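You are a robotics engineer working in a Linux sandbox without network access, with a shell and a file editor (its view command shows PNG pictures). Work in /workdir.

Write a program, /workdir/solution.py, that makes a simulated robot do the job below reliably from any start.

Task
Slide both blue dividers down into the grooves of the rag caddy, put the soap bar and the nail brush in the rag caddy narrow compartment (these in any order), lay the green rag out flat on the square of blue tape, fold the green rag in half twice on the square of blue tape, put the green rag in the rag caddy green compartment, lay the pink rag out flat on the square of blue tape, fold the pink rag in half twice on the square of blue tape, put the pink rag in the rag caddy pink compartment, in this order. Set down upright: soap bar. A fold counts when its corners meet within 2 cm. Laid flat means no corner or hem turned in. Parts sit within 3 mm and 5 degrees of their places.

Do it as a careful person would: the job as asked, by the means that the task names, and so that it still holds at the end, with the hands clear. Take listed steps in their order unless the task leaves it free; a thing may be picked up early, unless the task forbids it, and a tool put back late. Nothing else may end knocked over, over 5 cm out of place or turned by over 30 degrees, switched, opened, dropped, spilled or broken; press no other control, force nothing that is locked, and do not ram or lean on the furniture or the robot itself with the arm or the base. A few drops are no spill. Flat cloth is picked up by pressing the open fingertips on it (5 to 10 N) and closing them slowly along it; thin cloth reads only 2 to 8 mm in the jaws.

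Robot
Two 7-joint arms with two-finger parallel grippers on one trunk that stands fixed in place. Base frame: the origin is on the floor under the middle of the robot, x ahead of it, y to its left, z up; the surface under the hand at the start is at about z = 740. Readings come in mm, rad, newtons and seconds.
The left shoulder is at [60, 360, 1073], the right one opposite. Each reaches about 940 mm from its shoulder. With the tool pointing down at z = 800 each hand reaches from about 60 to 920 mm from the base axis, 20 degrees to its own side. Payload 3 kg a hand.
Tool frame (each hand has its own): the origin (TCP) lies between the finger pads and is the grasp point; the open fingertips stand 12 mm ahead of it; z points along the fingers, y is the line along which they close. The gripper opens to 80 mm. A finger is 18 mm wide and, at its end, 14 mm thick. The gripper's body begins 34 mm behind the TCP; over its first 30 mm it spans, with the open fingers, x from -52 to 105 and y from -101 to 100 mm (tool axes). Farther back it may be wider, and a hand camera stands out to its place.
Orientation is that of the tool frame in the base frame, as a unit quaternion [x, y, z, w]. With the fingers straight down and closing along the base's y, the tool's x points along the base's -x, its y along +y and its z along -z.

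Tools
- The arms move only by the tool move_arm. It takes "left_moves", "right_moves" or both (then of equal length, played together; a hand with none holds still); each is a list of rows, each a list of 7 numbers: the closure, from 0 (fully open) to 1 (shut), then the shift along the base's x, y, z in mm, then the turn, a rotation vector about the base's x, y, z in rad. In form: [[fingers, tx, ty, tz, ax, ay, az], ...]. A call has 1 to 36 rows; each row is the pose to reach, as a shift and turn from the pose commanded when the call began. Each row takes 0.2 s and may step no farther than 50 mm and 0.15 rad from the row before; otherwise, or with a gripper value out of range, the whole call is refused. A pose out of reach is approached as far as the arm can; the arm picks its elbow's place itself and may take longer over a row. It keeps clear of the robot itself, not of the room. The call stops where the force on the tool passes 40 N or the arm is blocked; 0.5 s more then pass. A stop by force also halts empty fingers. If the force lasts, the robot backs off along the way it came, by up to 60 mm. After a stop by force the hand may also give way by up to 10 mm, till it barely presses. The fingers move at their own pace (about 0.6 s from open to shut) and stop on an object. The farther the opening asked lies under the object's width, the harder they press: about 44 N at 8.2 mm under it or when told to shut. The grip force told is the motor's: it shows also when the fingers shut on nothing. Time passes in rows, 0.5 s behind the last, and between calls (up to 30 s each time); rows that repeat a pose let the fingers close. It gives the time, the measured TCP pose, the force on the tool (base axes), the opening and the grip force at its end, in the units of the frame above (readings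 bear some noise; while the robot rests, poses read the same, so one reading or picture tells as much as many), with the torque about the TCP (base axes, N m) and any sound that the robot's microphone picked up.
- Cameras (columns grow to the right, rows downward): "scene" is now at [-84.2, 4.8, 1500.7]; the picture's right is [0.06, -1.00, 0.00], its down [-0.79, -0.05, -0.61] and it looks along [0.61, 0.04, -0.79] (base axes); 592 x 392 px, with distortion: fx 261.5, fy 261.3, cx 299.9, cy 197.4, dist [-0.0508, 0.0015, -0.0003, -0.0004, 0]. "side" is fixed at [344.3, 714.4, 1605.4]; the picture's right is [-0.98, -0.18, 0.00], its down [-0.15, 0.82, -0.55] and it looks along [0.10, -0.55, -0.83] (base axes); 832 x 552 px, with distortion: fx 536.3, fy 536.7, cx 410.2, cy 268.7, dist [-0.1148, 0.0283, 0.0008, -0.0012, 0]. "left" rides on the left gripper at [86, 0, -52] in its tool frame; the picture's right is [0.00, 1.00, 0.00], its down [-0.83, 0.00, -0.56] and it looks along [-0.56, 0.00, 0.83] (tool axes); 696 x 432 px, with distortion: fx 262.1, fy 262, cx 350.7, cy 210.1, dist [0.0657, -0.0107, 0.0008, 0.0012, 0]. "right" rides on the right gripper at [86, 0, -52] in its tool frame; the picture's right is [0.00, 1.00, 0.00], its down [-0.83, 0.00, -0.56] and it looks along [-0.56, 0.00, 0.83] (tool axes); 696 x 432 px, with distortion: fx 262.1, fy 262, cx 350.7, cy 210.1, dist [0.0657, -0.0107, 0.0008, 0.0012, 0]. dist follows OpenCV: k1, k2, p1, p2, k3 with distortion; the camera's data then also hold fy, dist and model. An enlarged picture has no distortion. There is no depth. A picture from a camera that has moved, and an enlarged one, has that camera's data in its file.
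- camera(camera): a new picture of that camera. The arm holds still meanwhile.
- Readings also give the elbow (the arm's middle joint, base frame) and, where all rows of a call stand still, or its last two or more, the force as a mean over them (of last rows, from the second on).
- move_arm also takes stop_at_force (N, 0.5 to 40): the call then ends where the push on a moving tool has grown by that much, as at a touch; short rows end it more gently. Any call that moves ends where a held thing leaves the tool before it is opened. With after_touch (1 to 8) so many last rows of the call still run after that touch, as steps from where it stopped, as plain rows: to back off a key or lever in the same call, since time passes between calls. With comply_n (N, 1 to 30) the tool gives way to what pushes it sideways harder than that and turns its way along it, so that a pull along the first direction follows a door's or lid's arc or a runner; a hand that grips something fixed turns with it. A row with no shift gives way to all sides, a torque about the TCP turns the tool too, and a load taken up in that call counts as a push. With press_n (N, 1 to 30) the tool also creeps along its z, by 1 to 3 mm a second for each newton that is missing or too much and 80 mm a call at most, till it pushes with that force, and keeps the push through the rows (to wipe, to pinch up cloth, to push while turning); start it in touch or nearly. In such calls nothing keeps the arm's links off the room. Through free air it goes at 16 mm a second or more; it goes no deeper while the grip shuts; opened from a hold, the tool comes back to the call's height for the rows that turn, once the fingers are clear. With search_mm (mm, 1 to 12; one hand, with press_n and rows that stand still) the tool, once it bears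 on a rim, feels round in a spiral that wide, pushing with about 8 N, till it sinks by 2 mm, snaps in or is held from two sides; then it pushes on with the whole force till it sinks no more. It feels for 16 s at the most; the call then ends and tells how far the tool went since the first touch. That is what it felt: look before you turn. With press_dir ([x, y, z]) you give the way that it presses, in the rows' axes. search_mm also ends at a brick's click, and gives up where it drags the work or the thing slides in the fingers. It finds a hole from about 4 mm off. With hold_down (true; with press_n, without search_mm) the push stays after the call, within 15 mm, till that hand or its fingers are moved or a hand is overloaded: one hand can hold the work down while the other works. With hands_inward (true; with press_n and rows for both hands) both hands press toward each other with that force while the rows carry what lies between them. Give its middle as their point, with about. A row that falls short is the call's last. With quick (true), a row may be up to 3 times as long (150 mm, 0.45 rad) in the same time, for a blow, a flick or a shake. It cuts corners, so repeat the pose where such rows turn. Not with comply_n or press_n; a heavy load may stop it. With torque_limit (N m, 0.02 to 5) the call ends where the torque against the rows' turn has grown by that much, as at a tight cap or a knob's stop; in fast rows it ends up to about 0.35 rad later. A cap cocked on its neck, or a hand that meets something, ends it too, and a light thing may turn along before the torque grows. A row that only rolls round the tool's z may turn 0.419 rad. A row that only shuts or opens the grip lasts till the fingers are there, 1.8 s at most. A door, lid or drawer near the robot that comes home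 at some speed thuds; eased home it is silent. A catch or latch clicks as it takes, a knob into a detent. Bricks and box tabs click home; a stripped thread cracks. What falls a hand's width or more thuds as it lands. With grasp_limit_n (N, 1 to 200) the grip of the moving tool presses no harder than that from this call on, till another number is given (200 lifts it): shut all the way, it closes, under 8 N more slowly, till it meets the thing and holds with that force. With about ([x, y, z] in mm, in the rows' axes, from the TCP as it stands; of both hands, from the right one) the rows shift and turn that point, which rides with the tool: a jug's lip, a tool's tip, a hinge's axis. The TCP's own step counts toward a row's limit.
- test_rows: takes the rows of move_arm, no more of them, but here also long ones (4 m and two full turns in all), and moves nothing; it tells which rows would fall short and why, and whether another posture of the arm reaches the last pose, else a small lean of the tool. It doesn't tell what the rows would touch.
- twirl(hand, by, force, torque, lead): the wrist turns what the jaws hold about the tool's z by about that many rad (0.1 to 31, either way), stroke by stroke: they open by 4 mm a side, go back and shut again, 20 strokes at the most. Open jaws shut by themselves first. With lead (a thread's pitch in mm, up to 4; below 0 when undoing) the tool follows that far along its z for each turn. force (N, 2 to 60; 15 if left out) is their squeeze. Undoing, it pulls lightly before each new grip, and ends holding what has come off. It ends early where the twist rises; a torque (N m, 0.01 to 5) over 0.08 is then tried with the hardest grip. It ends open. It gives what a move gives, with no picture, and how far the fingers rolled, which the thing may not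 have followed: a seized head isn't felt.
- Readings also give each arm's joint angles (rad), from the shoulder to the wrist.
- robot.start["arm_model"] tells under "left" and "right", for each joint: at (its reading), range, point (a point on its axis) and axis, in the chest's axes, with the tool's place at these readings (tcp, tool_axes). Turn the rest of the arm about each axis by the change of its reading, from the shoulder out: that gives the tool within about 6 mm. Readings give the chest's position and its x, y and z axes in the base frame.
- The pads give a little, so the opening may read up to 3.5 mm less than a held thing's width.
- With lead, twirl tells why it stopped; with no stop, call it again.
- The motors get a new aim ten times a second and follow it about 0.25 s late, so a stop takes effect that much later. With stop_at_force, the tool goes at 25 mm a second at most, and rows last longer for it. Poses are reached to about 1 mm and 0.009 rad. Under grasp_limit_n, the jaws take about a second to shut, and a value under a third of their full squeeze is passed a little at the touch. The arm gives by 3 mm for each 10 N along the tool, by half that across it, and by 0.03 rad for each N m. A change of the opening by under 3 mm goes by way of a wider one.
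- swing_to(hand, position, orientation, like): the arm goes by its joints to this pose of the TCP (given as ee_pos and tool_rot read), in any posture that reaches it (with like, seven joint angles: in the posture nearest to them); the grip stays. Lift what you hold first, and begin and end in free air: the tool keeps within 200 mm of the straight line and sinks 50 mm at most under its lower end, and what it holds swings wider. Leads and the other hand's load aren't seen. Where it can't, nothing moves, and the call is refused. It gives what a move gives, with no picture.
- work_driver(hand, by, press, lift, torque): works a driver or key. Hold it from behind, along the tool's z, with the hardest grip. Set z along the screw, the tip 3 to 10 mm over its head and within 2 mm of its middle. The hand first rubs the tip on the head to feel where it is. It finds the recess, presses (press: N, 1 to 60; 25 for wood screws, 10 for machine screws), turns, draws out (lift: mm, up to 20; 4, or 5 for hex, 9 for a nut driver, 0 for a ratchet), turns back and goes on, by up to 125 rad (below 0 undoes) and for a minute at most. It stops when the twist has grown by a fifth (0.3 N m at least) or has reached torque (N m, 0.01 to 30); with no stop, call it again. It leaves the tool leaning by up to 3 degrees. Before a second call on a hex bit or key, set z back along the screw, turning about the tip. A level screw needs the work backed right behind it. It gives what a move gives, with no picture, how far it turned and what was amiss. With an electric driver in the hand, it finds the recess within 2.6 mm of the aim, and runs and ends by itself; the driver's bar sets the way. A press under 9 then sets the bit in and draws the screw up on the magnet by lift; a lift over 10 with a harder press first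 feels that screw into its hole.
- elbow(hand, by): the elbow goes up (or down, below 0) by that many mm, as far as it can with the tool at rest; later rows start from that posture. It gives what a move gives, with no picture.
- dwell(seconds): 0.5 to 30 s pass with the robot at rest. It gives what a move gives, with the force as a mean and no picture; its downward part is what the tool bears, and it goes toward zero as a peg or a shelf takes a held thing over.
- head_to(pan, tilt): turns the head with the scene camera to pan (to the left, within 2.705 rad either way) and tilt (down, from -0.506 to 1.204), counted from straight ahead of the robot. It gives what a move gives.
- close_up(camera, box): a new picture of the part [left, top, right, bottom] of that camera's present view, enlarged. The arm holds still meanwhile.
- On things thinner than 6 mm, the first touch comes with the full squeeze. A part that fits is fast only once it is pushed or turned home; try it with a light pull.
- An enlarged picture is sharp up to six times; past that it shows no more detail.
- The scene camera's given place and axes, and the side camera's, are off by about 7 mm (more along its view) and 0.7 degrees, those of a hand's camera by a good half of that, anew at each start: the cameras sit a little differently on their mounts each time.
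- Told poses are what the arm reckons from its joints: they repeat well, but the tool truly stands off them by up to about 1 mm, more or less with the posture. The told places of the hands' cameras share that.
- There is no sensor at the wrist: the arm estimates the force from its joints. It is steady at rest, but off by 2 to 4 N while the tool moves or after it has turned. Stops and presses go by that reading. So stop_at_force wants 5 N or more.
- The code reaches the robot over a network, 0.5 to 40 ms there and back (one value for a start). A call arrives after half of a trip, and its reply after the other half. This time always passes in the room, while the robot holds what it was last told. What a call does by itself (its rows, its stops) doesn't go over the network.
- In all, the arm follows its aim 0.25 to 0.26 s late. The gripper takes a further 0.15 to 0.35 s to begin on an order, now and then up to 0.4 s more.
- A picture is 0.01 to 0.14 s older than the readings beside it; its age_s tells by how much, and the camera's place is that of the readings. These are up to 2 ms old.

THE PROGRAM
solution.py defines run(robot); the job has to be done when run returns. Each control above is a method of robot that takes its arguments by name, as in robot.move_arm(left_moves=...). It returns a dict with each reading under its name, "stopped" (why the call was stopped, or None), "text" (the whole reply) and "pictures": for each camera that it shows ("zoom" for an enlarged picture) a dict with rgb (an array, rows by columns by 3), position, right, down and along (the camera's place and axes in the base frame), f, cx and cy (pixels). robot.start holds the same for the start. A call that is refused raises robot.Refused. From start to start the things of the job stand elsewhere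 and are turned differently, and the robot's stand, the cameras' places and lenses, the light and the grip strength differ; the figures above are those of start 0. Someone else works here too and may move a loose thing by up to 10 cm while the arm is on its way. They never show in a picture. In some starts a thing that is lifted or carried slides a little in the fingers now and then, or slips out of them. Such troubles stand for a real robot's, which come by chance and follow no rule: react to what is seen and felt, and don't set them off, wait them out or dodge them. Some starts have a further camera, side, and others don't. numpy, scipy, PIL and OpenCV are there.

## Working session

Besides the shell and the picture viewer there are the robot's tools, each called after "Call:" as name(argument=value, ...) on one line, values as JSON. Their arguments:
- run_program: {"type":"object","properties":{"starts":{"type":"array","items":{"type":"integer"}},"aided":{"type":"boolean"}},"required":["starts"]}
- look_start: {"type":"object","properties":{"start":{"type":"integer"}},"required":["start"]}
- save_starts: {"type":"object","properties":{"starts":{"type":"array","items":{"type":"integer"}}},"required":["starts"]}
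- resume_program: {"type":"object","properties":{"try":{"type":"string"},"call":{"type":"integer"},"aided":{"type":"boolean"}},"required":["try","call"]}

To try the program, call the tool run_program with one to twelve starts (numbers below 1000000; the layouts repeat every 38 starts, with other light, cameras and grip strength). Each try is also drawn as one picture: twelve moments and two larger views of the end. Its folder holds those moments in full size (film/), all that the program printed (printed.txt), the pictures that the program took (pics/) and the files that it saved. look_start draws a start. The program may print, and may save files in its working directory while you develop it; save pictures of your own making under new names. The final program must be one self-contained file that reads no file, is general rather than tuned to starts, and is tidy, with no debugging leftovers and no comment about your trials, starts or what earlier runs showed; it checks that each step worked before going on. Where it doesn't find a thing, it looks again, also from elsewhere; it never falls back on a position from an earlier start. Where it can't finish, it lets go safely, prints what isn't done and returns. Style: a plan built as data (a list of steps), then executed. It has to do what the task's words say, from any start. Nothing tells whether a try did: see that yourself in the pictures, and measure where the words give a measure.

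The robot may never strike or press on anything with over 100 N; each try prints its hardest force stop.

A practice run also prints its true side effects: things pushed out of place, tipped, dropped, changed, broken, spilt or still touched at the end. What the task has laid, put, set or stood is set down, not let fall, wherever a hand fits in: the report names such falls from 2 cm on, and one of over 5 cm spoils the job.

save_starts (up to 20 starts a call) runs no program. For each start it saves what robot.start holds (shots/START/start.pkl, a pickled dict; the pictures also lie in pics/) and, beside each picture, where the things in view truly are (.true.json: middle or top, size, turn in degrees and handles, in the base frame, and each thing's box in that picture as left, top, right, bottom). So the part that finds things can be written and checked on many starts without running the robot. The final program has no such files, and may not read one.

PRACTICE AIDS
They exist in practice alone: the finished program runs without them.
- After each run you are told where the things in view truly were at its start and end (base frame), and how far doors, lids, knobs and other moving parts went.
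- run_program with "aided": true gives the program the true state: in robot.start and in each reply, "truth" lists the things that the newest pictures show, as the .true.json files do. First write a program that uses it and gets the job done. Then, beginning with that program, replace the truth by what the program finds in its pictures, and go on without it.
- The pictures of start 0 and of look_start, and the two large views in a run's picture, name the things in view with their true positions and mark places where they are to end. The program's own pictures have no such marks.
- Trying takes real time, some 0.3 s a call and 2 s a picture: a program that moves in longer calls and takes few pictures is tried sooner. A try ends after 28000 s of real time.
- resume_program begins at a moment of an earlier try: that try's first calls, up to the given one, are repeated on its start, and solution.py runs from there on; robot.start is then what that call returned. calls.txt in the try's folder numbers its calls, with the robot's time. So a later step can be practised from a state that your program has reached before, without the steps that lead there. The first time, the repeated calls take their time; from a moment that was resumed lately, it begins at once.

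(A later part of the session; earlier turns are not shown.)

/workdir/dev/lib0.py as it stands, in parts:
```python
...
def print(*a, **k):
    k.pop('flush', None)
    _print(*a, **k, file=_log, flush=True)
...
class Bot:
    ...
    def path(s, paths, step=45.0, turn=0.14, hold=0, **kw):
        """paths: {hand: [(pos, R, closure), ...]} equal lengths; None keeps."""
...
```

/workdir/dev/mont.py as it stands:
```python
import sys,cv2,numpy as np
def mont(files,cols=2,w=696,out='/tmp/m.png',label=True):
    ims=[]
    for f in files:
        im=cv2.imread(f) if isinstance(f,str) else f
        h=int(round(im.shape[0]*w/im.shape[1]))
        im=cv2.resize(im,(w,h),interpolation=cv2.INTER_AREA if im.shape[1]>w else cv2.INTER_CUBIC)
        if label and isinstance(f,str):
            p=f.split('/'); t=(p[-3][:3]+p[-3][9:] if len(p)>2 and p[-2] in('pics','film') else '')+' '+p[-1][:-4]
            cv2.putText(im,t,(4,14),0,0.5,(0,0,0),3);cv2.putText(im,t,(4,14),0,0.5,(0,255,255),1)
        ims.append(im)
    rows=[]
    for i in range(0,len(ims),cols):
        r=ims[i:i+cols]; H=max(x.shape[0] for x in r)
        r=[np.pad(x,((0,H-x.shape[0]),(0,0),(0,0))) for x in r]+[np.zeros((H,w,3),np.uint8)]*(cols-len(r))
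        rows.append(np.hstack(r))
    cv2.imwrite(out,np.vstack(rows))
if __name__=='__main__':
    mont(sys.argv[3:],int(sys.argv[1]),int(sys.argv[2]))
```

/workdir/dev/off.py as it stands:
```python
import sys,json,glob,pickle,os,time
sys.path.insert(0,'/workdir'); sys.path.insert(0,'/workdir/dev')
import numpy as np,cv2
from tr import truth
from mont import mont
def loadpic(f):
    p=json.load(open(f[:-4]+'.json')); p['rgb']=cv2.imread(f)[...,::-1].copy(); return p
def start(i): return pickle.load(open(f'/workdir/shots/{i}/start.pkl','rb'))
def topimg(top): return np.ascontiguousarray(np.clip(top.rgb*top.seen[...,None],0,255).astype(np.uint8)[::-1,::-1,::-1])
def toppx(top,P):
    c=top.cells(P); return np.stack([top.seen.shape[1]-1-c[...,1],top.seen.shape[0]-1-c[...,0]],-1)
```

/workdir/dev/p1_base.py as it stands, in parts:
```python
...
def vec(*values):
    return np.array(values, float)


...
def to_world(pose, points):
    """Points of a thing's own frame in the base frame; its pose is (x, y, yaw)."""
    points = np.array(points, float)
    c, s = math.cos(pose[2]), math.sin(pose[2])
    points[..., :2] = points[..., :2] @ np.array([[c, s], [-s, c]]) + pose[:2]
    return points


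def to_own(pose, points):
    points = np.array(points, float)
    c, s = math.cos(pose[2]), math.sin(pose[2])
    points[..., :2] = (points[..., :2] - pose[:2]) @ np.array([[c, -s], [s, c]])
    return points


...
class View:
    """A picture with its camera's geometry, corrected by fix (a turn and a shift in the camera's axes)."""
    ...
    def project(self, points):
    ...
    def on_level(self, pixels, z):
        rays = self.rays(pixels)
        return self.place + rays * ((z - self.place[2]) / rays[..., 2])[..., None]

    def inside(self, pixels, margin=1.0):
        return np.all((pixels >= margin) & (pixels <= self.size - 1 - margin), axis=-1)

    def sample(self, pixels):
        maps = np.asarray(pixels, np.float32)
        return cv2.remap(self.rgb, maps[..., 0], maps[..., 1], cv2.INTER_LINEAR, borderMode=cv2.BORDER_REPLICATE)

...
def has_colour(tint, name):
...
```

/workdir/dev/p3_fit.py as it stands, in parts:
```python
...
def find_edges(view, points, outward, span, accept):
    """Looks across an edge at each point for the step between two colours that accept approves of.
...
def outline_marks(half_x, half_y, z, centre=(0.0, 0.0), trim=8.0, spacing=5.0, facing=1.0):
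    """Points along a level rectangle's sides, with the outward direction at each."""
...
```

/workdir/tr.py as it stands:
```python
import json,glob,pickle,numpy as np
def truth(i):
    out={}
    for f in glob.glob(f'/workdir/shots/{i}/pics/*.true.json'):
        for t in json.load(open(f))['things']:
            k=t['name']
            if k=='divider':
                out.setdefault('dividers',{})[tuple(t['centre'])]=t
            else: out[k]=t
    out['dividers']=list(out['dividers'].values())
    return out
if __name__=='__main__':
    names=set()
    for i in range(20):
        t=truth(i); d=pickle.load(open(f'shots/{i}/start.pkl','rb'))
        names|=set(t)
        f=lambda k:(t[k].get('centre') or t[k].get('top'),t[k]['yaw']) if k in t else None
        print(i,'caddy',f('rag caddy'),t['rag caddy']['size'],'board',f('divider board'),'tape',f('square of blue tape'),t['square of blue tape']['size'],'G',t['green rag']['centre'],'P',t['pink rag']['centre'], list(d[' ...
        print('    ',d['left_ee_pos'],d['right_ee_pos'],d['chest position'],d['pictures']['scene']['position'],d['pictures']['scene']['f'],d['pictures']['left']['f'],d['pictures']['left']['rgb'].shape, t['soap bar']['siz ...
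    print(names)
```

Call:
run_program(starts=[3,15], aided=true)

```text
start 3: the program ran to its end; ended at 112 s after 82 calls; force stops 0; side effects: none; picture: runs/007_start3/film.png
truly, at the start (base frame, mm): rag caddy middle [581.0, 298.0, 760.0], turned -88.0 degrees; divider middle [411.0, 23.0, 769.0], turned 4.0 degrees; divider middle [408.0, 67.0, 769.0], turned 4.0 degrees; soap bar middle [542.0, 54.0, 764.0], turned 94.0 degrees; rag caddy narrow compartment top [755.0, 303.0, 746.0], turned -88.0 degrees; nail brush middle [606.0, 59.0, 764.0], turned 94.0 degrees; green rag middle [343.0, -391.0, 760.0], its own corners [[272.0, -456.0, 743.0], [325.0, -395.0, 741.0], [350.0, -285.0, 741.0], [295.0, -420.0, 777.0]], 23% lying open; square of blue tape top [440.0, -90.0, 740.0], turned -90.0 degrees; rag caddy green compartment top [472.0, 295.0, 746.0], turned -88.0 degrees; pink rag middle [554.0, -365.0, 760.0], its own corners [[580.0, -396.0, 741.0], [568.0, -279.0, 743.0], [569.0, -268.0, 742.0], [457.0, -458.0, 741.0]], 35% lying open; rag caddy pink compartment top [646.0, 300.0, 746.0], turned -88.0 degrees; divider board middle [475.0, 50.0, 750.0], turned 4.0 degrees
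truly, at the end (base frame, mm): rag caddy middle [593.0, 335.0, 760.0], turned -66.0 degrees; divider middle [568.0, 318.0, 786.0], turned -63.0 degrees; divider middle [722.0, 384.0, 767.0], turned -65.0 degrees; soap bar middle [553.0, 55.0, 764.0], turned 92.0 degrees; rag caddy narrow compartment top [751.0, 407.0, 746.0], turned -66.0 degrees; nail brush middle [608.0, 59.0, 764.0], turned 94.0 degrees; green rag middle [343.0, -391.0, 760.0], its own corners [[272.0, -456.0, 743.0], [325.0, -395.0, 741.0], [350.0, -285.0, 741.0], [295.0, -420.0, 777.0]], 23% lying open; square of blue tape top [440.0, -90.0, 740.0], turned -90.0 degrees; rag caddy green compartment top [494.0, 290.0, 746.0], turned -66.0 degrees; pink rag middle [554.0, -365.0, 760.0], its own corners [[580.0, -396.0, 741.0], [568.0, -279.0, 743.0], [569.0, -268.0, 742.0], [457.0, -458.0, 741.0]], 35% lying open; rag caddy pink compartment top [652.0, 362.0, 746.0], turned -66.0 degrees; divider board middle [476.0, 50.0, 750.0], turned 4.0 degrees

start 15: the program ran to its end; ended at 93 s after 80 calls; force stops 0; side effects: none; picture: runs/007_start15/film.png
truly, at the start (base frame, mm): rag caddy middle [595.0, 381.0, 760.0], turned -157.0 degrees; divider middle [456.0, 34.0, 769.0], turned -6.0 degrees; divider middle [461.0, 78.0, 769.0], turned -6.0 degrees; soap bar middle [591.0, 42.0, 764.0], turned 84.0 degrees; rag caddy narrow compartment top [663.0, 222.0, 746.0], turned -157.0 degrees; nail brush middle [654.0, 36.0, 764.0], turned 84.0 degrees; green rag middle [412.0, -363.0, 758.0], its own corners [[329.0, -404.0, 741.0], [396.0, -362.0, 741.0], [446.0, -252.0, 741.0], [351.0, -416.0, 757.0]], 25% lying open; square of blue tape top [490.0, -40.0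, 740.0], turned -90.0 degrees; rag caddy green compartment top [552.0, 481.0, 746.0], turned -157.0 degrees; pink rag middle [646.0, -340.0, 758.0], its own corners [[669.0, -381.0, 741.0], [672.0, -261.0, 743.0], [626.0, -237.0, 741.0], [584.0, -453.0, 741.0]], 34% lying open; rag caddy pink compartment top [620.0, 322.0, 746.0], turned -157.0 degrees; divider board middle [523.0, 49.0, 750.0], turned -6.0 degrees
truly, at the end (base frame, mm): rag caddy middle [603.0, 461.0, 760.0], turned -135.0 degrees; divider middle [587.0, 476.0, 769.0], turned 45.0 degrees; divider middle [710.0, 354.0, 769.0], turned 45.0 degrees; soap bar middle [599.0, 41.0, 764.0], turned 79.0 degrees; rag caddy narrow compartment top [726.0, 339.0, 746.0], turned -135.0 degrees; nail brush middle [656.0, 36.0, 764.0], turned 84.0 degrees; green rag middle [412.0, -363.0, 758.0], its own corners [[329.0, -404.0, 741.0], [396.0, -362.0, 741.0], [446.0, -252.0, 741.0], [351.0, -416.0, 757.0]], 25% lying open; square of blue tape top [490.0, -40.0, 740.0], turned -90.0 degrees; rag caddy green compartment top [525.0, 538.0, 746.0], turned -135.0 degrees; pink rag middle [646.0, -340.0, 758.0], its own corners [[669.0, -381.0, 741.0], [672.0, -261.0, 743.0], [626.0, -237.0, 741.0], [584.0, -453.0, 741.0]], 34% lying open; rag caddy pink compartment top [648.0, 416.0, 746.0], turned -135.0 degrees; divider board middle [525.0, 50.0, 750.0], turned -6.0 degrees
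```

```bash
cd /workdir; cat runs/007_start3/log.txt | cut -c1-420; echo; cat runs/007_start15/log.txt | cut -c1-420; ls runs/007_start15/pics/*.png | xargs -n1 basename | tr '\n' ' '
```

```text
[12s c12 r14] calib [440.1 -90.6] -0.2 n [261, 251, 253, 249, 197, 211, 268] med 0.17 ('left', [0.03, 0.41, -0.35], [-1.3, -0.7, -3.3]) ('right', [0.59, 0.23, -0.42], [2.5, -0.8, 0.9]) ('scene', [0.13, -0.6, 0.02], [-4.9, -1.2, 1.8])
[15s c13 r16] view | l p[557.8 297.9 859.4] y-88.4 F[1.7 2.4 2.4] w80.0 g0.1 e[ 211  325 1360]
[21s c17 r21] view | l p[557.8 297.2 859.4] y92.1 F[ 0.1 -0.7  1.3] w80.0 g0.1 e[ 204  278 1355]
[26s c21 r27] view | l p[731.1 302.8 860.8] y-87.8 F[0.3 3.5 3.1] w80.0 g0.1 e[ 312  329 1279]
[28s c25 r30] view | l p[480.7 294.5 859.5] y-88.2 F[-0.2  4.1  1.3] w80.0 g0.1 e[ 162  342 1383]
[31s c27 r33] view | l p[561.1 297.7 960.4] y2.3 F[0.8 1.4 3.1] w80.0 g0.0 e[ 151  348 1386]
[48s c43 r51] grip | l p[411.2  22.9 778.7] y4.0 F[1.1 0.4 2.6] w5.6 g30.2 e[ 217  228 1327]
[49s c44 r53] lift | l p[410.4  23.5 869.8] y4.0 F[ 0.4 -0.2  2.7] w5.6 g29.8 e[ 164  271 1370]
[53s c46 r58] over | l p[557.8 296.3 820.9] y-88.1 F[0.2 4.2 1.5] w5.6 g30.0 e[ 240  341 1345]
[55s c48 r62]    STOP move_arm stopped in row 3 (left hand): the force on the tool changed by as much as was asked; the commanded pose now lies on the row's line, as far along as th
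[55s c48 r62] down | l p[558.4 297.4 796.7] y-88.1 F[ 2.7 -0.9 -0.3] w5.6 g29.7 e[ 258  342 1332]
[72s c50 r89]    TEXT the left tool went since the first touch: [-5.2, 2.5, 0.0]
[72s c50 r89] search | l p[553.9 300.4 794.9] y-86.3 F[-0.3 -4.4  5.7] w5.6 g29.5 e[ 256  342 1333]
[72s c50 r89] clock: 72.2
left_ee_pos: [553.9, 300.4, 794.9]
left_tool_rot: [0.684, 0.73, 0.003, 0.001]
left_contact_force: [-0.3, -4.4, 5.7]
left_mean force: [-0.19, -0.83, 7.35]
left_torque: [0.27, 0.09, 0.11]
left_width: 5.6
left_grip_force: 29.5
left_joint angles: [0.073, 0.396, 0.04, 2.391, -0.059, 0.351, -1.34]
left_elbow: [256.9, 342.0, 1333.0]
right_ee_pos: [559.4, -299.9, 1129.9]
right_tool_rot: [0.003, 1.0, 0.001, 0.001]
right_contact_force: [0.0, 0.2, -1.3]
right_mean force: [-0.52, 1.03, -1.72]
right_torque: [0.01, -0.06, -0.06]
right_width: 80.0
right_grip_force: 0.0
right_joint angles: [0.346, -0.176, -0.211, 2.114, -0.038, 1.199, 0.157]
right_elbow: [87.9, -367.8, 1397.9]
left joints allow a turn about the tool's z of: [2.967, -4.189]
the left tool went since the first touch: [-5.2, 2.5, 0.0]
chest position: [-0.1, -0.1, 1073.1]
chest axes: [[1.0, 0.0, 0.0002], [0.0, 1.0, 0.0002], [-0.0002, -0.0002, 1.0]]
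head pan, tilt: [-0.086, 0.922]
[75s c54 r93] [{'name': 'divider', 'centre': [554.0, 297.0, 786.0], 'size': [173.0, 6.0, 46.0], 'yaw': -86.0, 'tilt': 12, 'foot_top_z': [746.0, 827.0]}, {'name': 'divider', 'centre': [408.0, 67.0, 769.0], 'size': [173.0, 6.0, 46.0], 'yaw': 4.0, 'tilt': 0, 'foot_top_z': [746.0, 792.0]}] {'name': 'rag caddy', 'centre': [584.0, 303.0, 760.0], 'size': [180.0, 400.0, 40.0], 'yaw': -89.0, 'tilt': 0, 'foot_top_z': [740.0, 7
[80s c57 r98] grip | l p[407.8  66.9 779.4] y3.9 F[-0.8 -3.4  0.1] w5.6 g30.7 e[ 215  249 1336]
[81s c58 r99] lift | l p[408.3  67.3 869.2] y4.0 F[-1.1 -3.2  0.1] w5.6 g30.2 e[ 152  289 1378]
[85s c60 r105]    STOP move_arm stopped in row 16 (left hand): the held thing left the tool; the commanded pose is now the measured one
[85s c60 r105] over | l p[731.8 302.8 821.7] y-88.1 F[ 1.  -1.4 -1.6] w0.0 g23.3 e[ 329  365 1258]
[87s c62 r108]    STOP move_arm stopped in row 3 (left hand): the force on the tool changed by as much as was asked; the commanded pose now lies on the row's line, as far along as th
[87s c62 r108] down | l p[732.4 303.1 783.4] y-88.1 F[0.6 0.8 2.6] w0.0 g24.1 e[ 343  365 1236]
[89s c66 r111] [{'name': 'divider', 'centre': [554.0, 297.0, 786.0], 'size': [173.0, 6.0, 46.0], 'yaw': -86.0, 'tilt': 12, 'foot_top_z': [746.0, 827.0]}, {'name': 'divider', 'centre': [722.0, 295.0, 767.0], 'size': [173.0, 6.0, 46.0], 'yaw': -88.0, 'tilt': 90, 'foot_top_z': [746.0, 788.0]}] {'name': 'rag caddy', 'centre': [584.0, 303.0, 760.0], 'size': [180.0, 400.0, 40.0], 'yaw': -89.0, 'tilt': 0, 'foot_top_z': [740
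[95s c69 r117]    STOP move_arm stopped in row 3 (left hand): the force on the tool changed by as much as was asked; the commanded pose now lies on the row's line, as far along as th
[96s c70 r118] post | l p[458.2  70.5 772.7] y4.0 F[-0.2 -0.3 -3.2] w0.0 g23.4 e[ 238  245 1322]
[99s c72 r121] dragged | l p[528.9  71.2 772.3] y4.0 F[0.8 2.1 2.9] w0.0 g23.2 e[ 267  246 1299]
[102s c75 r124] {'name': 'divider board', 'centre': [476.0, 50.0, 750.0], 'size': [320.0, 80.0, 20.0], 'yaw': 4.0, 'tilt': 0, 'foot_top_z': [740.0, 760.0]}
[105s c77 r127] wall | l p[624.4 213.4 768.5] y1.3 F[1.  2.6 3.3] w6.9 g30.7 e[ 303  300 1282]
[108s c78 r132] dragged | l p[663.5 273.3 768.5] y1.9 F[-1.5 -1.5 -0.9] w7.0 g29.8 e[ 319  324 1268]
[110s c79 r135] turned | l p[663.  273.3 768.6] y24.4 F[ 2.8 -0.8  0.2] w7.0 g30.4 e[ 315  311 1269]
[112s c82 r137] {'name': 'rag caddy', 'centre': [593.0, 335.0, 760.0], 'size': [180.0, 400.0, 40.0], 'yaw': -66.0, 'tilt': 0, 'foot_top_z': [740.0, 780.0]}

[12s c12 r14] calib [490.5 -38.9] -0.09 n [320, 282, 317, 248, 276, 183, 321] med 0.198 ('left', [0.09, -0.31, -0.05], [2.9, -4.5, 6.4]) ('right', [0.3, -0.19, -0.12], [-2.6, -2.3, 6.5]) ('scene', [-0.0, -0.31, -0.12], [-2.7, 4.8, 15.9])
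[14s c13 r16] view | l p[585.3 402.8 860. ] y23.0 F[ 1.2  1.4 -0.2] w80.0 g0.0 e[ 230  356 1352]
[20s c17 r21] view | l p[586.2 402.9 860.1] y-157.2 F[ 2.7 -1.  -1.8] w80.0 g0.1 e[ 226  404 1349]
[25s c21 r26] view | l p[653.7 242.7 859.6] y23.2 F[ 1.3  1.5 -0.7] w80.0 g0.1 e[ 267  300 1318]
[27s c25 r29] view | l p[555.6 472.6 860.2] y23.1 F[1.  0.1 0.1] w80.0 g0.1 e[ 218  373 1359]
[30s c27 r32] view | l p[587.1 399.5 960.2] y113.1 F[-1.   0.  -0.7] w80.0 g0.0 e[ 172  357 1380]
[49s c43 r51] grip | l p[456.1  33.9 778.9] y-5.8 F[0.4 0.9 0.4] w5.5 g34.5 e[ 221  218 1317]
[50s c44 r52] lift | l p[456.2  34.2 869.9] y-5.8 F[ 1.8 -0.2 -0.9] w5.5 g34.1 e[ 175  260 1361]
[53s c46 r56] over | l p[585.6 402.4 821.3] y23.0 F[ 1.2 -0.8 -0.9] w5.5 g33.8 e[ 256  335 1333]
[55s c48 r60] down | l p[585.8 401.9 779.2] y23.0 F[ 0.5 -0.1  1.2] w5.5 g34.5 e[ 283  334 1310]
[58s c52 r63] [{'name': 'divider', 'centre': [586.0, 402.0, 769.0], 'size': [173.0, 6.0, 46.0], 'yaw': 23.0, 'tilt': 0, 'foot_top_z': [746.0, 792.0]}, {'name': 'divider', 'centre': [461.0, 78.0, 769.0], 'size': [173.0, 6.0, 46.0], 'yaw': -6.0, 'tilt': 0, 'foot_top_z': [746.0, 792.0]}] {'name': 'rag caddy', 'centre': [595.0, 381.0, 760.0], 'size': [180.0, 400.0, 40.0], 'yaw': -157.0, 'tilt': 0, 'foot_top_z': [740.0, 7
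[62s c55 r67] grip | l p[461.5  78.2 778.7] y-6.1 F[0.2 1.7 1.2] w5.5 g33.8 e[ 223  233 1326]
[63s c56 r69] lift | l p[460.5  78.6 870.3] y-6.1 F[ 1.9 -0.3 -1. ] w5.5 g33.9 e[ 170  276 1369]
[66s c58 r74] over | l p[654.7 241.9 820.7] y22.8 F[-0.4  1.5 -0.2] w5.5 g33.9 e[ 283  283 1298]
[68s c60 r77] down | l p[654.4 242.2 779. ] y22.8 F[ 0.7 -0.4  1. ] w5.5 g33.6 e[ 303  278 1275]
[70s c64 r80] [{'name': 'divider', 'centre': [586.0, 402.0, 769.0], 'size': [173.0, 6.0, 46.0], 'yaw': 23.0, 'tilt': 0, 'foot_top_z': [746.0, 792.0]}, {'name': 'divider', 'centre': [654.0, 242.0, 769.0], 'size': [173.0, 6.0, 46.0], 'yaw': 23.0, 'tilt': 0, 'foot_top_z': [746.0, 792.0]}] {'name': 'rag caddy', 'centre': [595.0, 381.0, 760.0], 'size': [180.0, 400.0, 40.0], 'yaw': -157.0, 'tilt': 0, 'foot_top_z': [740.0, 
[74s c67 r84]    STOP move_arm stopped in row 3 (left hand): the force on the tool changed by as much as was asked; the commanded pose now lies on the row's line, as far along as th
[75s c68 r86] post | l p[510.7  72.5 772.4] y-6.1 F[ 0.8 -1.5  0.7] w0.0 g26.6 e[ 246  226 1305]
[79s c70 r90] dragged | l p[580.   72.8 772.3] y-6.1 F[-1.4 -0.2  0.2] w0.0 g26.4 e[ 275  226 1278]
[81s c73 r93] {'name': 'divider board', 'centre': [525.0, 50.0, 750.0], 'size': [320.0, 80.0, 20.0], 'yaw': -6.0, 'tilt': 0, 'foot_top_z': [740.0, 760.0]}
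[86s c75 r97] wall | l p[531.7 309.8 767.5] y-66.8 F[0.3 2.1 0.1] w6.9 g34.0 e[ 265  329 1325]
[89s c76 r101] dragged | l p[570.8 370.8 767.9] y-67.0 F[-1.3 -3.6 -0.7] w7.0 g34.1 e[ 281  356 1312]
[91s c77 r104] turned | l p[571.  371.  767.9] y-44.5 F[-0.5  0.5  0.8] w7.0 g33.3 e[ 282  341 1312]
[93s c80 r107] {'name': 'rag caddy', 'centre': [603.0, 461.0, 760.0], 'size': [180.0, 400.0, 40.0], 'yaw': -135.0, 'tilt': 0, 'foot_top_z': [740.0, 780.0]}
000_left.png 000_right.png 000_scene.png 000_side.png 002_left.png 003_right.png 006_left.png 007_right.png 009_left.png 010_right.png 013_scene.png 014_zoom.png 016_left.png 017_zoom.png 018_zoom.png 021_left.png 022_zoom.png 023_zoom.png 026_left.png 027_zoom.png 028_zoom.png 030_left.png 033_left.png 035_left.png 036_zoom.png 039_left.png 040_zoom.png 042_left.png 043_zoom.png 046_left.png 047_zoom.png 049_left.png 053_left.png 055_left.png 058_left.png 061_left.png 064_left.png 067_left.png 069_left.png 072_left.png 075_left.png 077_left.png 081_left.png 086_left.png 095_left.png 
```

```bash
cd /workdir/runs/007_start15/pics; python3 /workdir/dev/mont.py 3 640 016_left.png 017_zoom.png 018_zoom.png 035_left.png 036_zoom.png 040_zoom.png 043_zoom.png 047_zoom.png 055_left.png 058_left.png 077_left.png 081_left.png
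```

```text
(no output)
```

View /tmp/m.png

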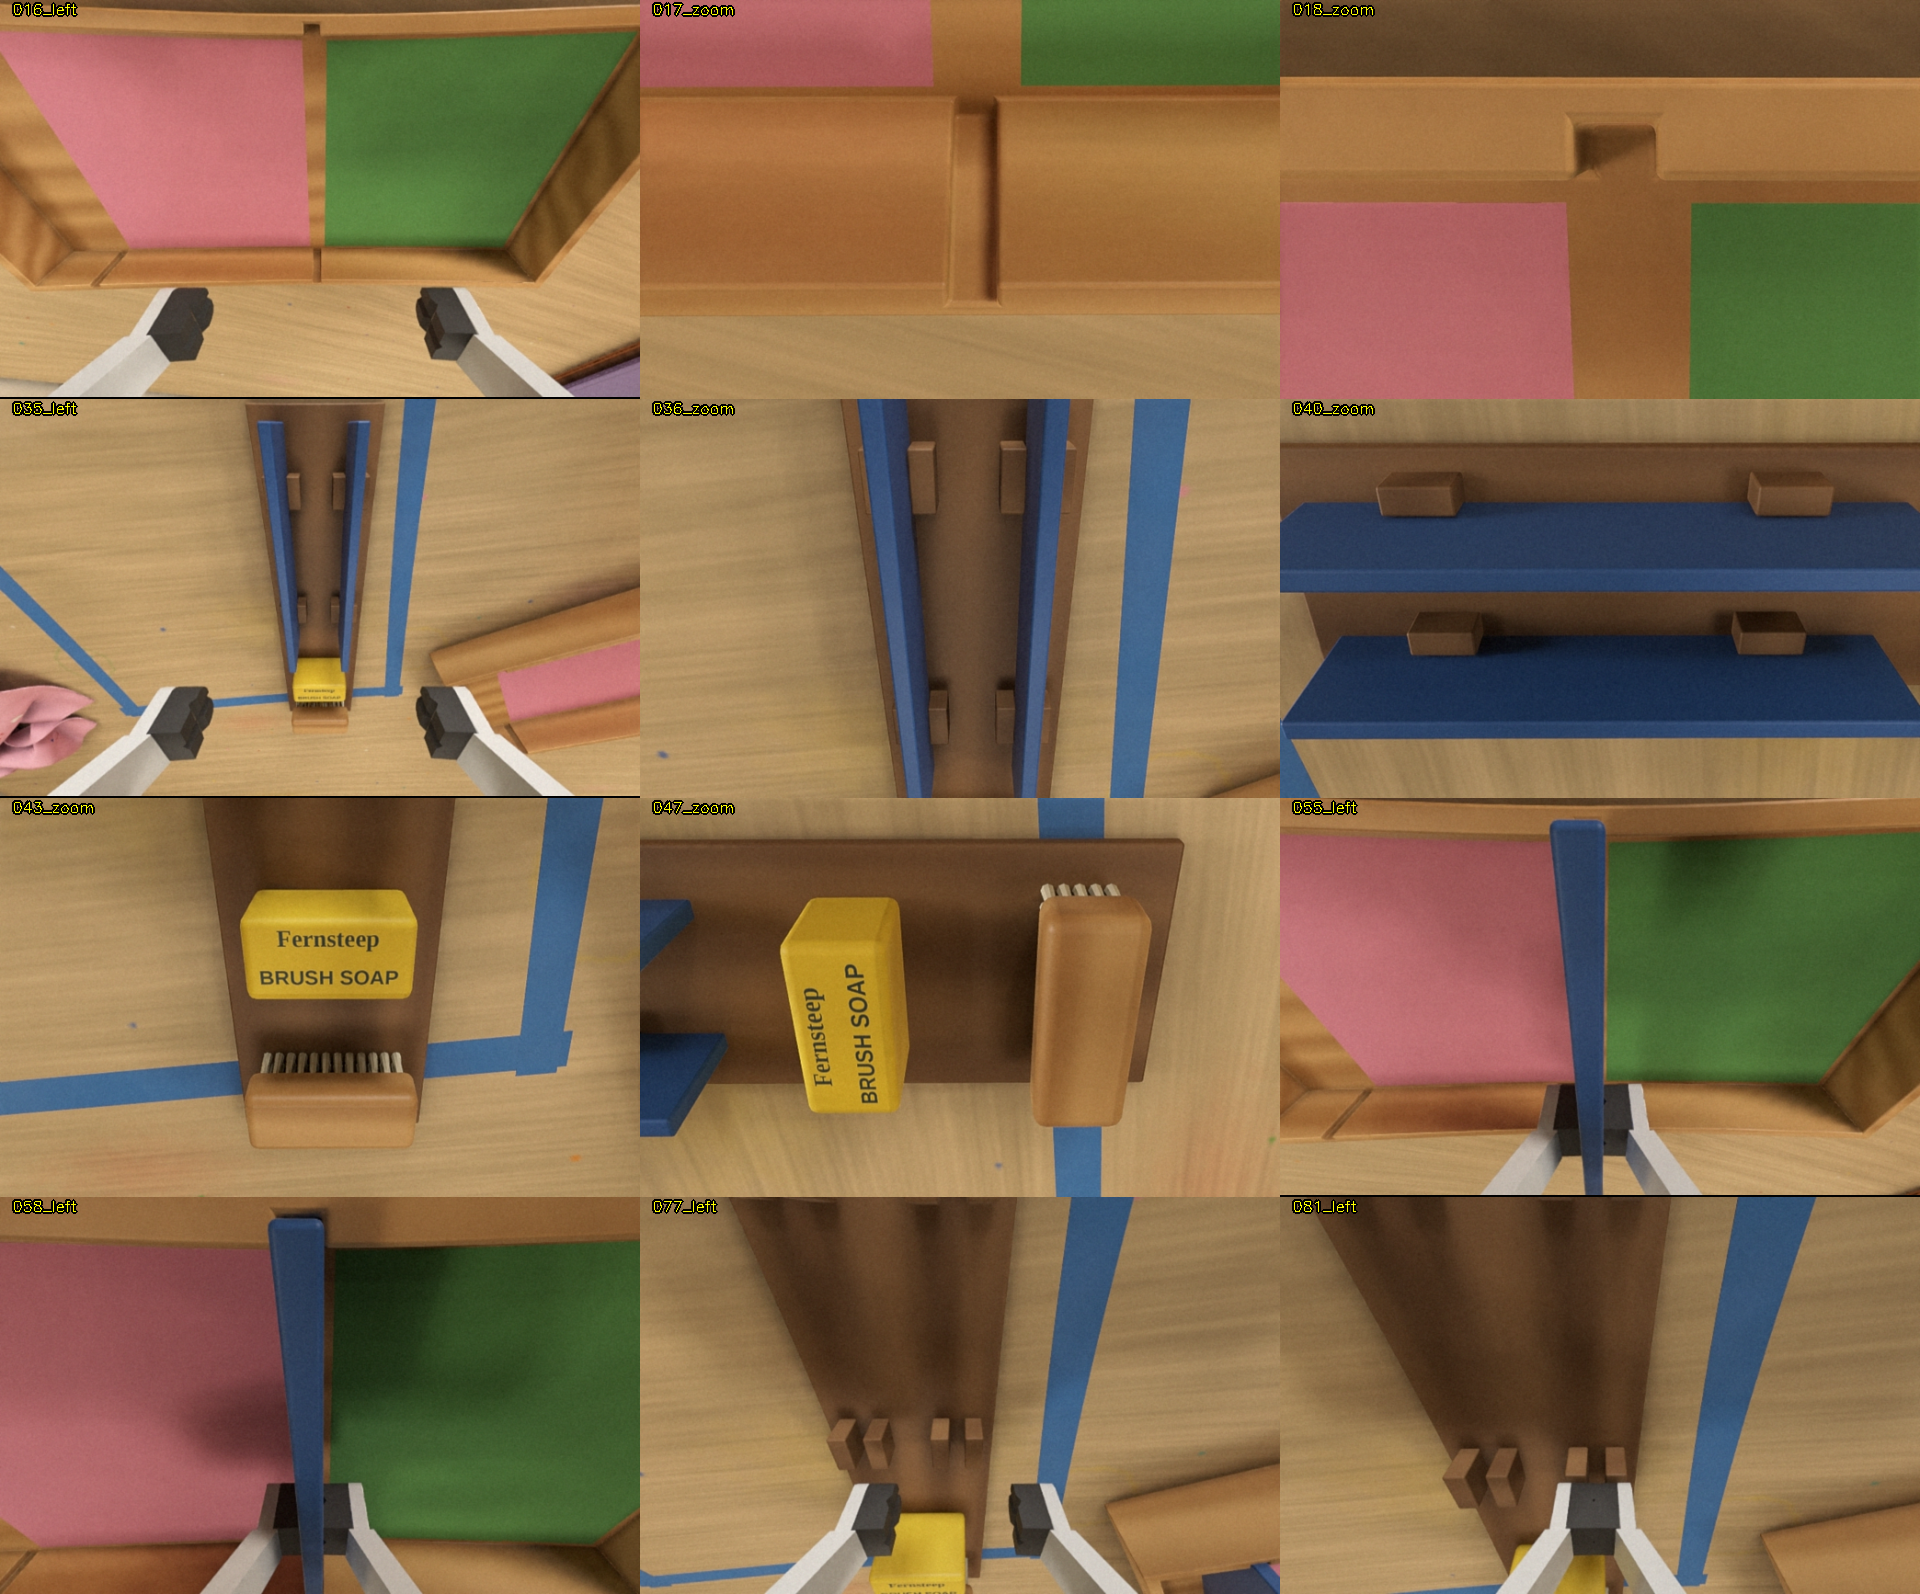

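```bash
cd /workdir/dev; cat > offv.py <<'E'
from off import *
import math
exec(open('/workdir/dev/p1_base.py').read()); exec(open('/workdir/dev/p3_fit.py').read())
def loadviews(f):
    out=[]
    for d in pickle.load(open(f,'rb')):
        v=View(dict(d['view'],rgb=d['rgb']),d.get('camera','x'),np.zeros(6),d['wood']); v.truth=d.get('truth'); out.append(v)
    return out
def owntop(v,pose,lo,hi,z,step,grid=10):
    xs,ys=np.arange(lo[0],hi[0],step),np.arange(lo[1],hi[1],step)
    g=np.stack(np.meshgrid(xs,ys),-1)
    px=v.project(np.dstack([to_world(pose,g),np.full(g.shape[:2],z)]))
    im=(v.sample(px)*v.inside(px)[...,None]).clip(0,255).astype(np.uint8)[...,::-1].copy()
    for x in np.arange(math.ceil(lo[0]/grid)*grid,hi[0],grid):
        c=int(round((x-lo[0])/step)); im[:8,c]=255; im[::12,c]=255; cv2.putText(im,str(int(x)),(c+1,20),0,0.35,(0,255,255))
    for y in np.arange(math.ceil(lo[1]/grid)*grid,hi[1],grid):
        r=int(round((y-lo[1])/step)); im[r,:8]=255; im[r,::12]=255; cv2.putText(im,str(int(y)),(9,r+4),0,0.35,(0,255,255))
    return im
E
python3 - <<'E'
import sys; sys.path.insert(0,'/workdir/dev')
from offv import *
for s in (15,3):
    V=loadviews(f'/workdir/runs/007_start{s}/caddy.pkl')
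    t=V[0].truth['rag caddy']; C=vec(*t['centre'][:2],math.radians(t['yaw']))
    wide=[v for v in V if np.any(v.dist)]
    def marks(p):
        gy,py,hx,hg,hp=p
        return [(*outline_marks(hx,hg,6.2,(0,gy),spacing=4),lambda a,b:has_colour(a,'green')&~has_colour(b,'green')),(*outline_marks(hx,hp,6.2,(0,py),spacing=4),lambda a,b:has_colour(a,'pink')&~has_colour(b,'pink'))]
    for v in wide:
        res=[]
        for (pts,nrm,acc) in marks((-109,64.5,80,80,80)):
            rows,pix,ac=find_edges(v,to_world(C,pts)+vec(0,0,740),to_world(vec(0,0,C[2]),nrm),5,acc)
            own=to_own(C,v.on_level(pix,746.2))[:,:2]
            for n in ((1,0),(-1,0),(0,1),(0,-1)):
                sel=nrm[rows][:,:2]@n>0.9
                res.append(f"{np.median(own[sel]@np.abs(n)):7.1f}({sel.sum():2d})" if sel.sum()>5 else '       -   ')
        print(*res)
V=loadviews(f'/workdir/runs/007_start15/caddy.pkl')
t=V[0].truth['rag caddy']; C=vec(*t['centre'][:2],math.radians(t['yaw']))
ims=[]
for i,yc in ((2,-23),(5,-23),(8,150.5),(7,150.5),(1,-23),(4,-23)):
    v=V[i]; c=to_own(C,v.on_level(v.size/2,770)); sx=np.sign(c[0]); print(i,c)
    ims.append(owntop(v,C,(sx*86-12,yc-12),(sx*86+12,yc+12),780,0.05,2))
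B=loadviews(f'/workdir/runs/007_start15/board.pkl')
t=B[0].truth['divider board']; P=vec(*t['centre'][:2],math.radians(t['yaw']))
mont(ims,3,480,'/tmp/m.png')
mont([owntop(B[0],P,(-170,-50),(170,50),760,0.2),owntop(B[2],P,(-170,-50),(170,50),760,0.2),owntop(B[7],P,(-170,-50),(170,50),782,0.2),owntop(loadviews('/workdir/runs/007_start15/post.pkl')[0],P,(-170,-50),(170,50),760,0.2)],1,1700,'/tmp/m2.png')
E
```

```text
   80.2(37)   -79.9(37)   -30.8(37)  -190.7(37)    79.7(36)   -80.3(37)   142.9(35)   -17.3(37)
   78.6(37)   -80.2(37)   -30.1(37)  -189.0(36)    80.1(37)   -80.9(37)   143.1(37)   -16.7(37)
       -      -80.2(23)   -30.1(33)        -       79.7(37)   -81.6(37)   143.2(37)   -16.9(37)
   80.4(37)   -79.5(37)   -31.0(37)  -190.4(37)    80.1(17)   -79.6(37)   142.5( 8)   -17.4(37)
   79.7(37)   -82.5(36)   -30.2(37)  -189.9(37)    79.7(22)   -80.2(22)        -      -16.7(37)
   81.8(37)   -81.2(37)   -28.1(37)  -188.9(37)    81.4(37)   -79.8(37)   146.9(37)   -14.5(37)
   78.7(37)   -81.7(37)   -29.2(37)  -189.9(37)    80.3(37)   -81.6(37)   145.7(37)   -15.7(37)
   79.4(26)        -      -29.4(37)        -       82.7(37)   -80.5(37)   145.5(37)   -16.3(37)
   80.0(37)   -80.9(37)   -27.7(37)  -188.5(37)    82.0(37)   -79.7(20)   146.9(10)   -14.3(37)
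   78.9(22)   -81.5(22)   -28.5(37)        -       80.3(37)   -80.5(37)   146.0(37)   -15.3(37)
2 [ 81.28610169 -21.96640923 770.        ]
5 [ 78.24650026 -23.59075307 770.        ]
8 [ 80.52199178 150.76272561 770.        ]
7 [-77.26937175 150.4120967  770.        ]
1 [-78.20894704 -22.3364668  770.        ]
4 [-81.40671332 -23.57565596 770.        ]
```

View /tmp/m.png

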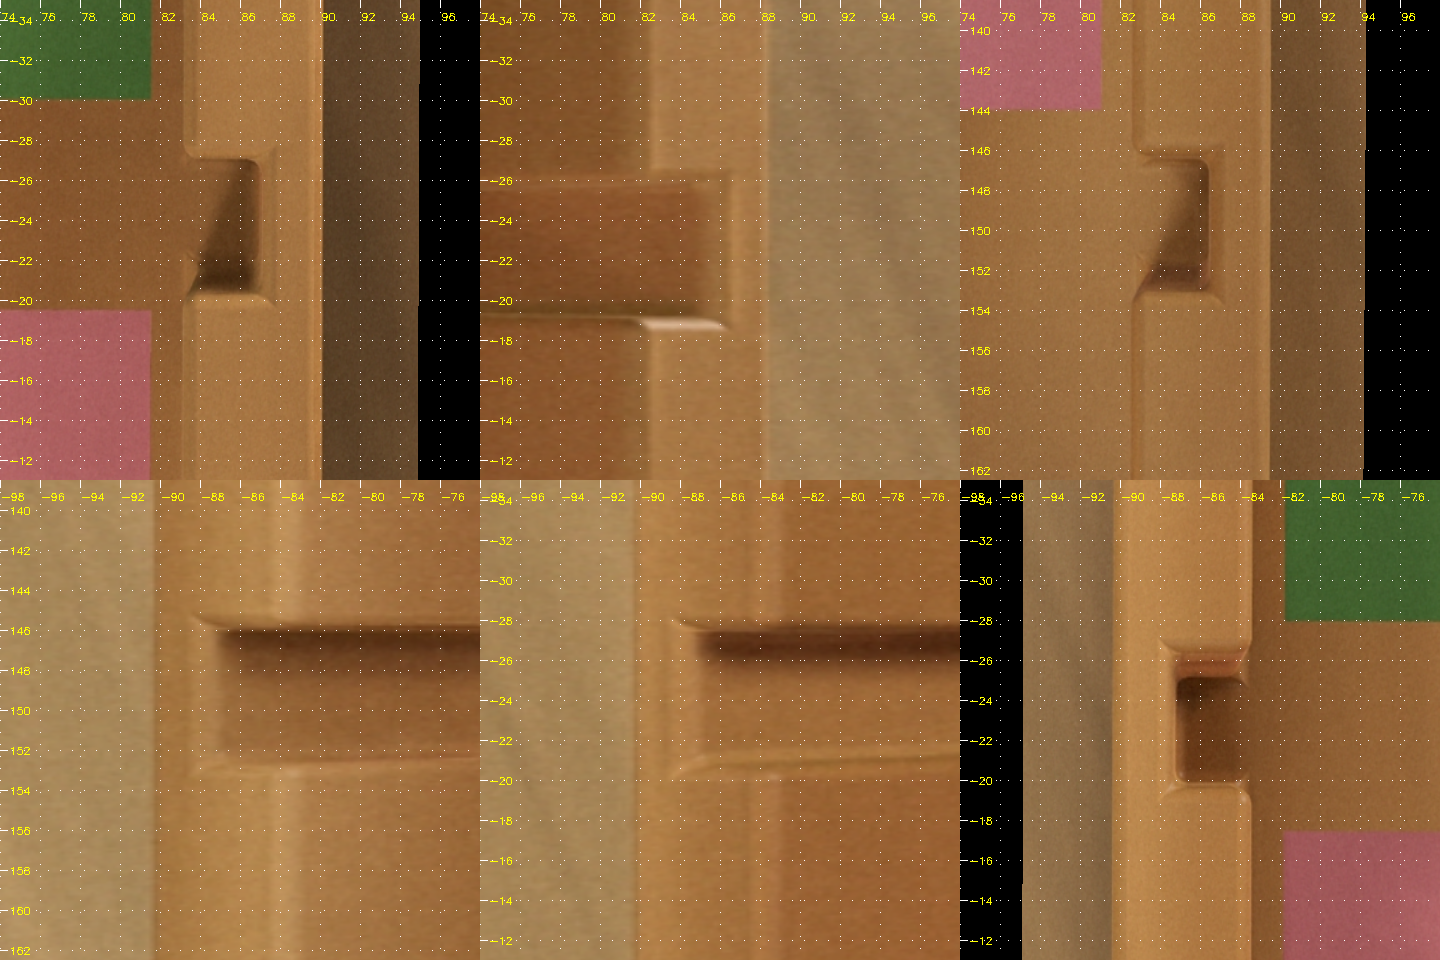

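View /tmp/m2.png

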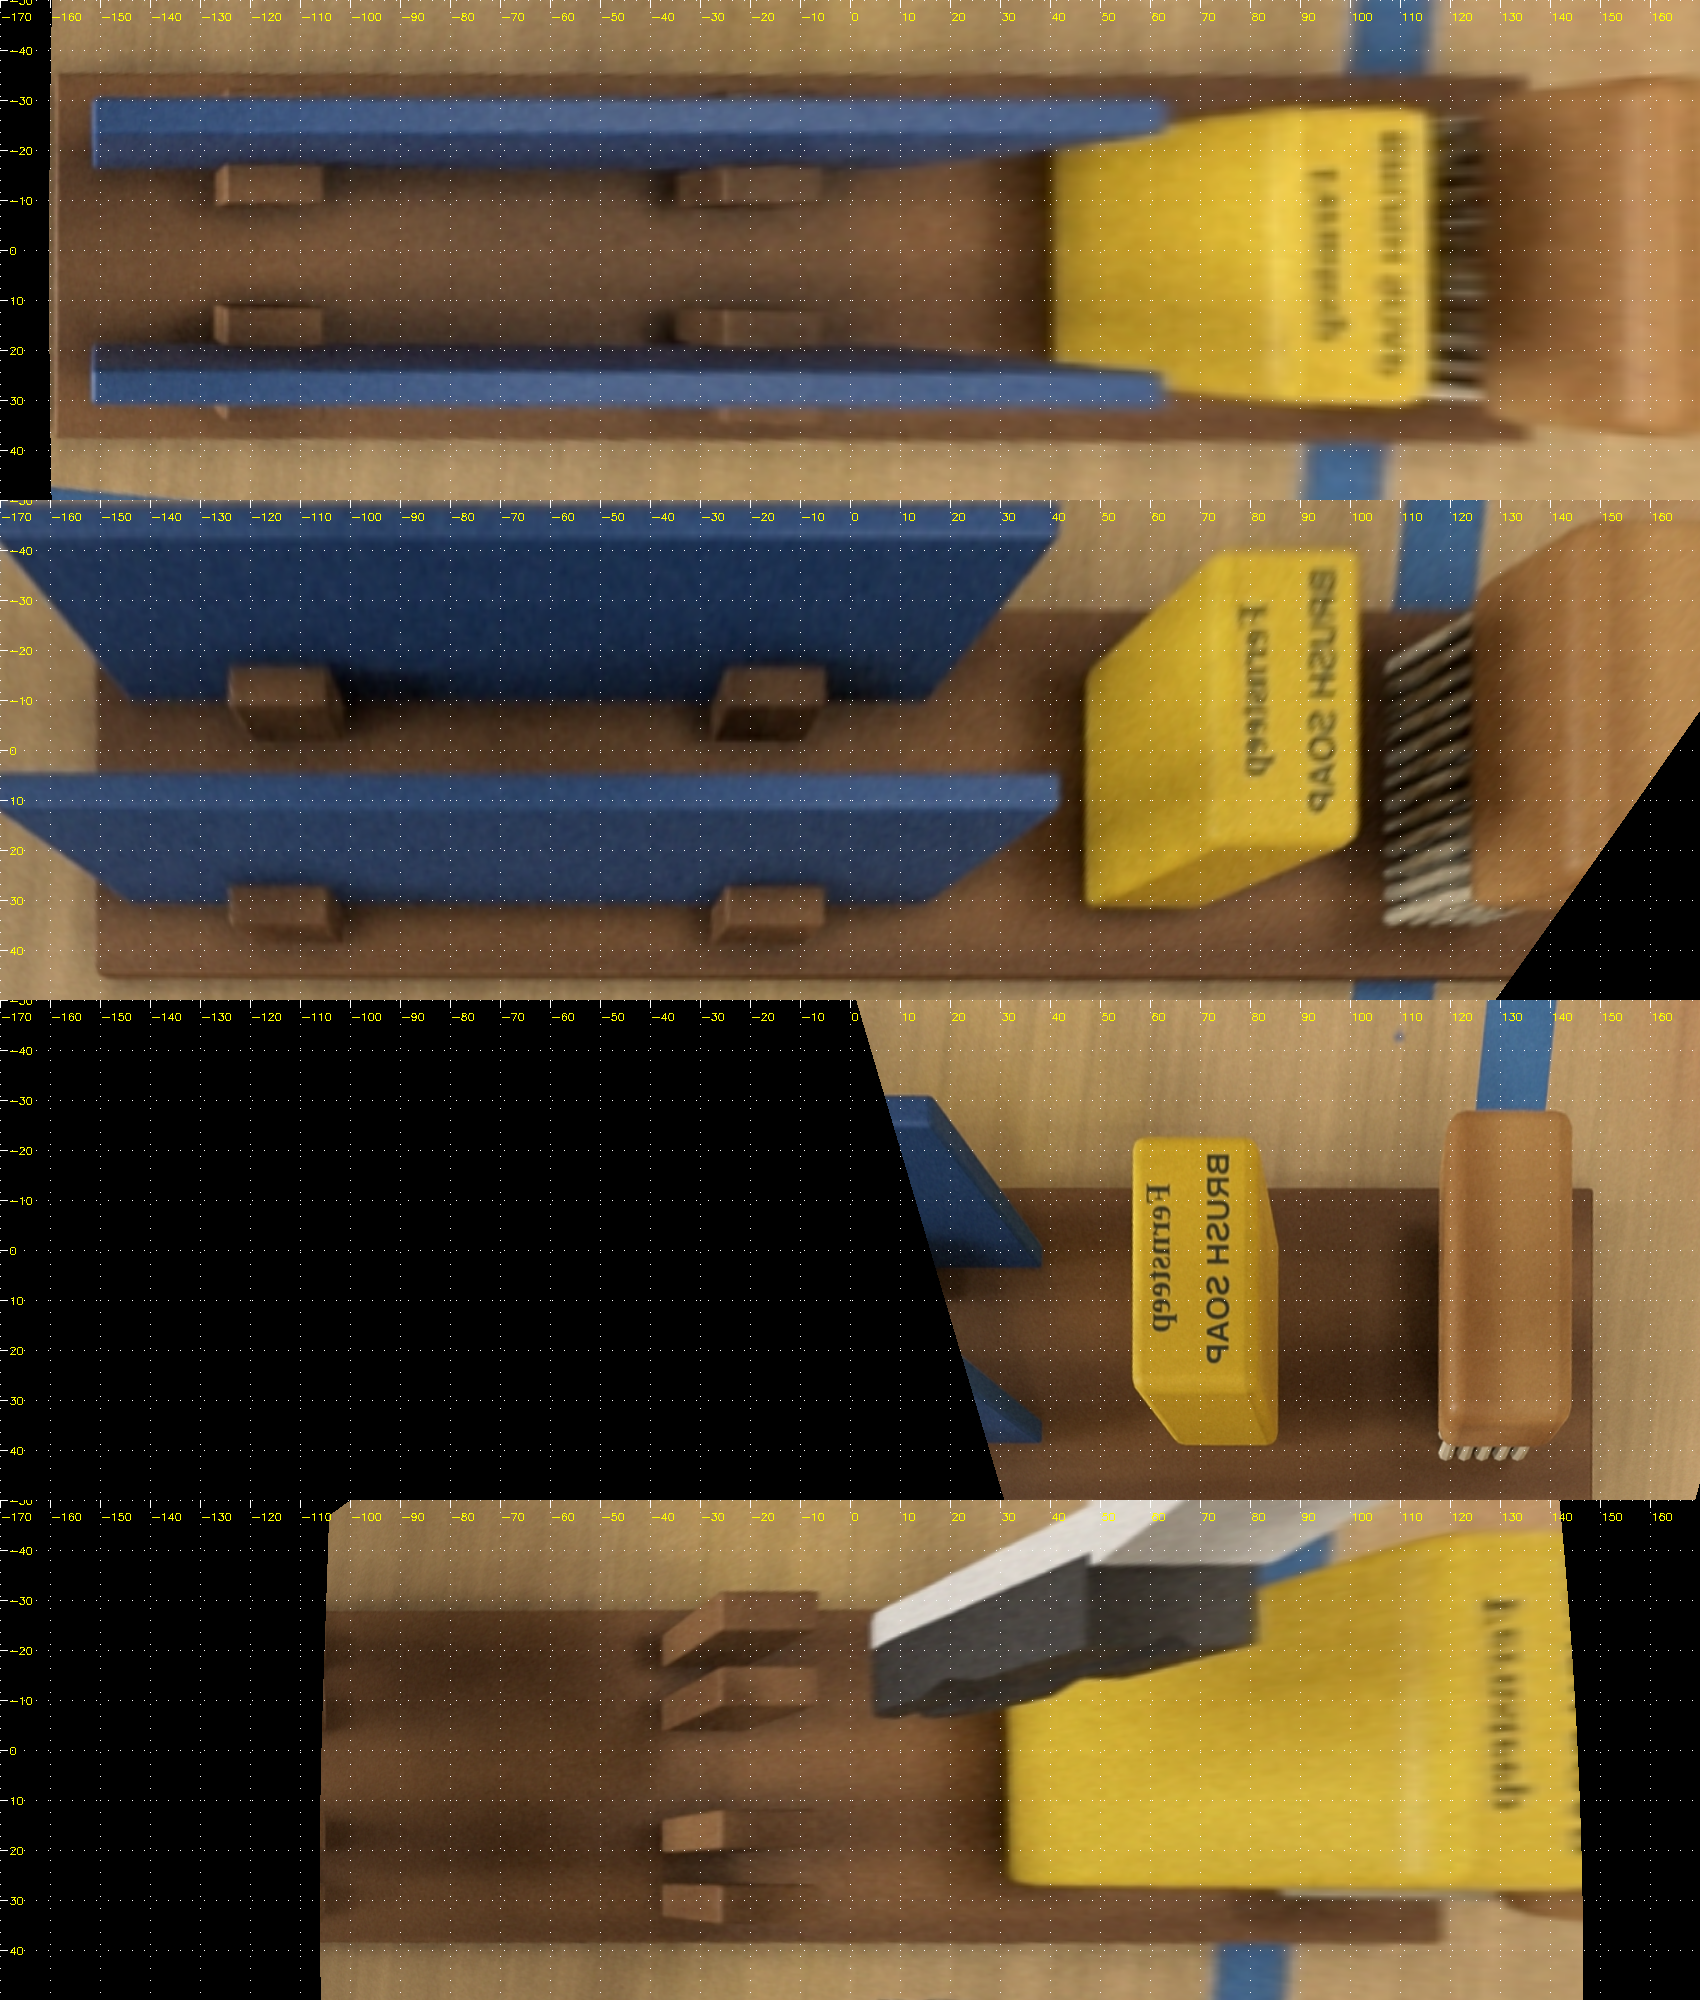

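```bash
cd /workdir
grep -l "left the tool" runs/*/log.txt runs/*/printed.txt runs/*/calls.txt 2>/dev/null; cd dev; python3 - <<'E'
import sys; sys.path.insert(0,'/workdir/dev')
from offv import *
ims=[]
for s in (12,13,1,50):
    V=loadviews(f'/workdir/runs/006_start{s}/scan2.pkl')
    for v in V:
        im=v.rgb.astype(np.uint8)[...,::-1].copy()
        for i,c in enumerate(v.truth['own_corners']):
            p=v.project(np.array(c)); cv2.circle(im,tuple(np.rint(p).astype(int).tolist()),4,(0,0,255) if i%2 else (255,0,0),1)
        ims.append(im[::-1,::-1][:, 260:440].copy())
mont(ims,10,190,'/tmp/m.png')
E
```

```text
runs/007_start3/log.txt
```

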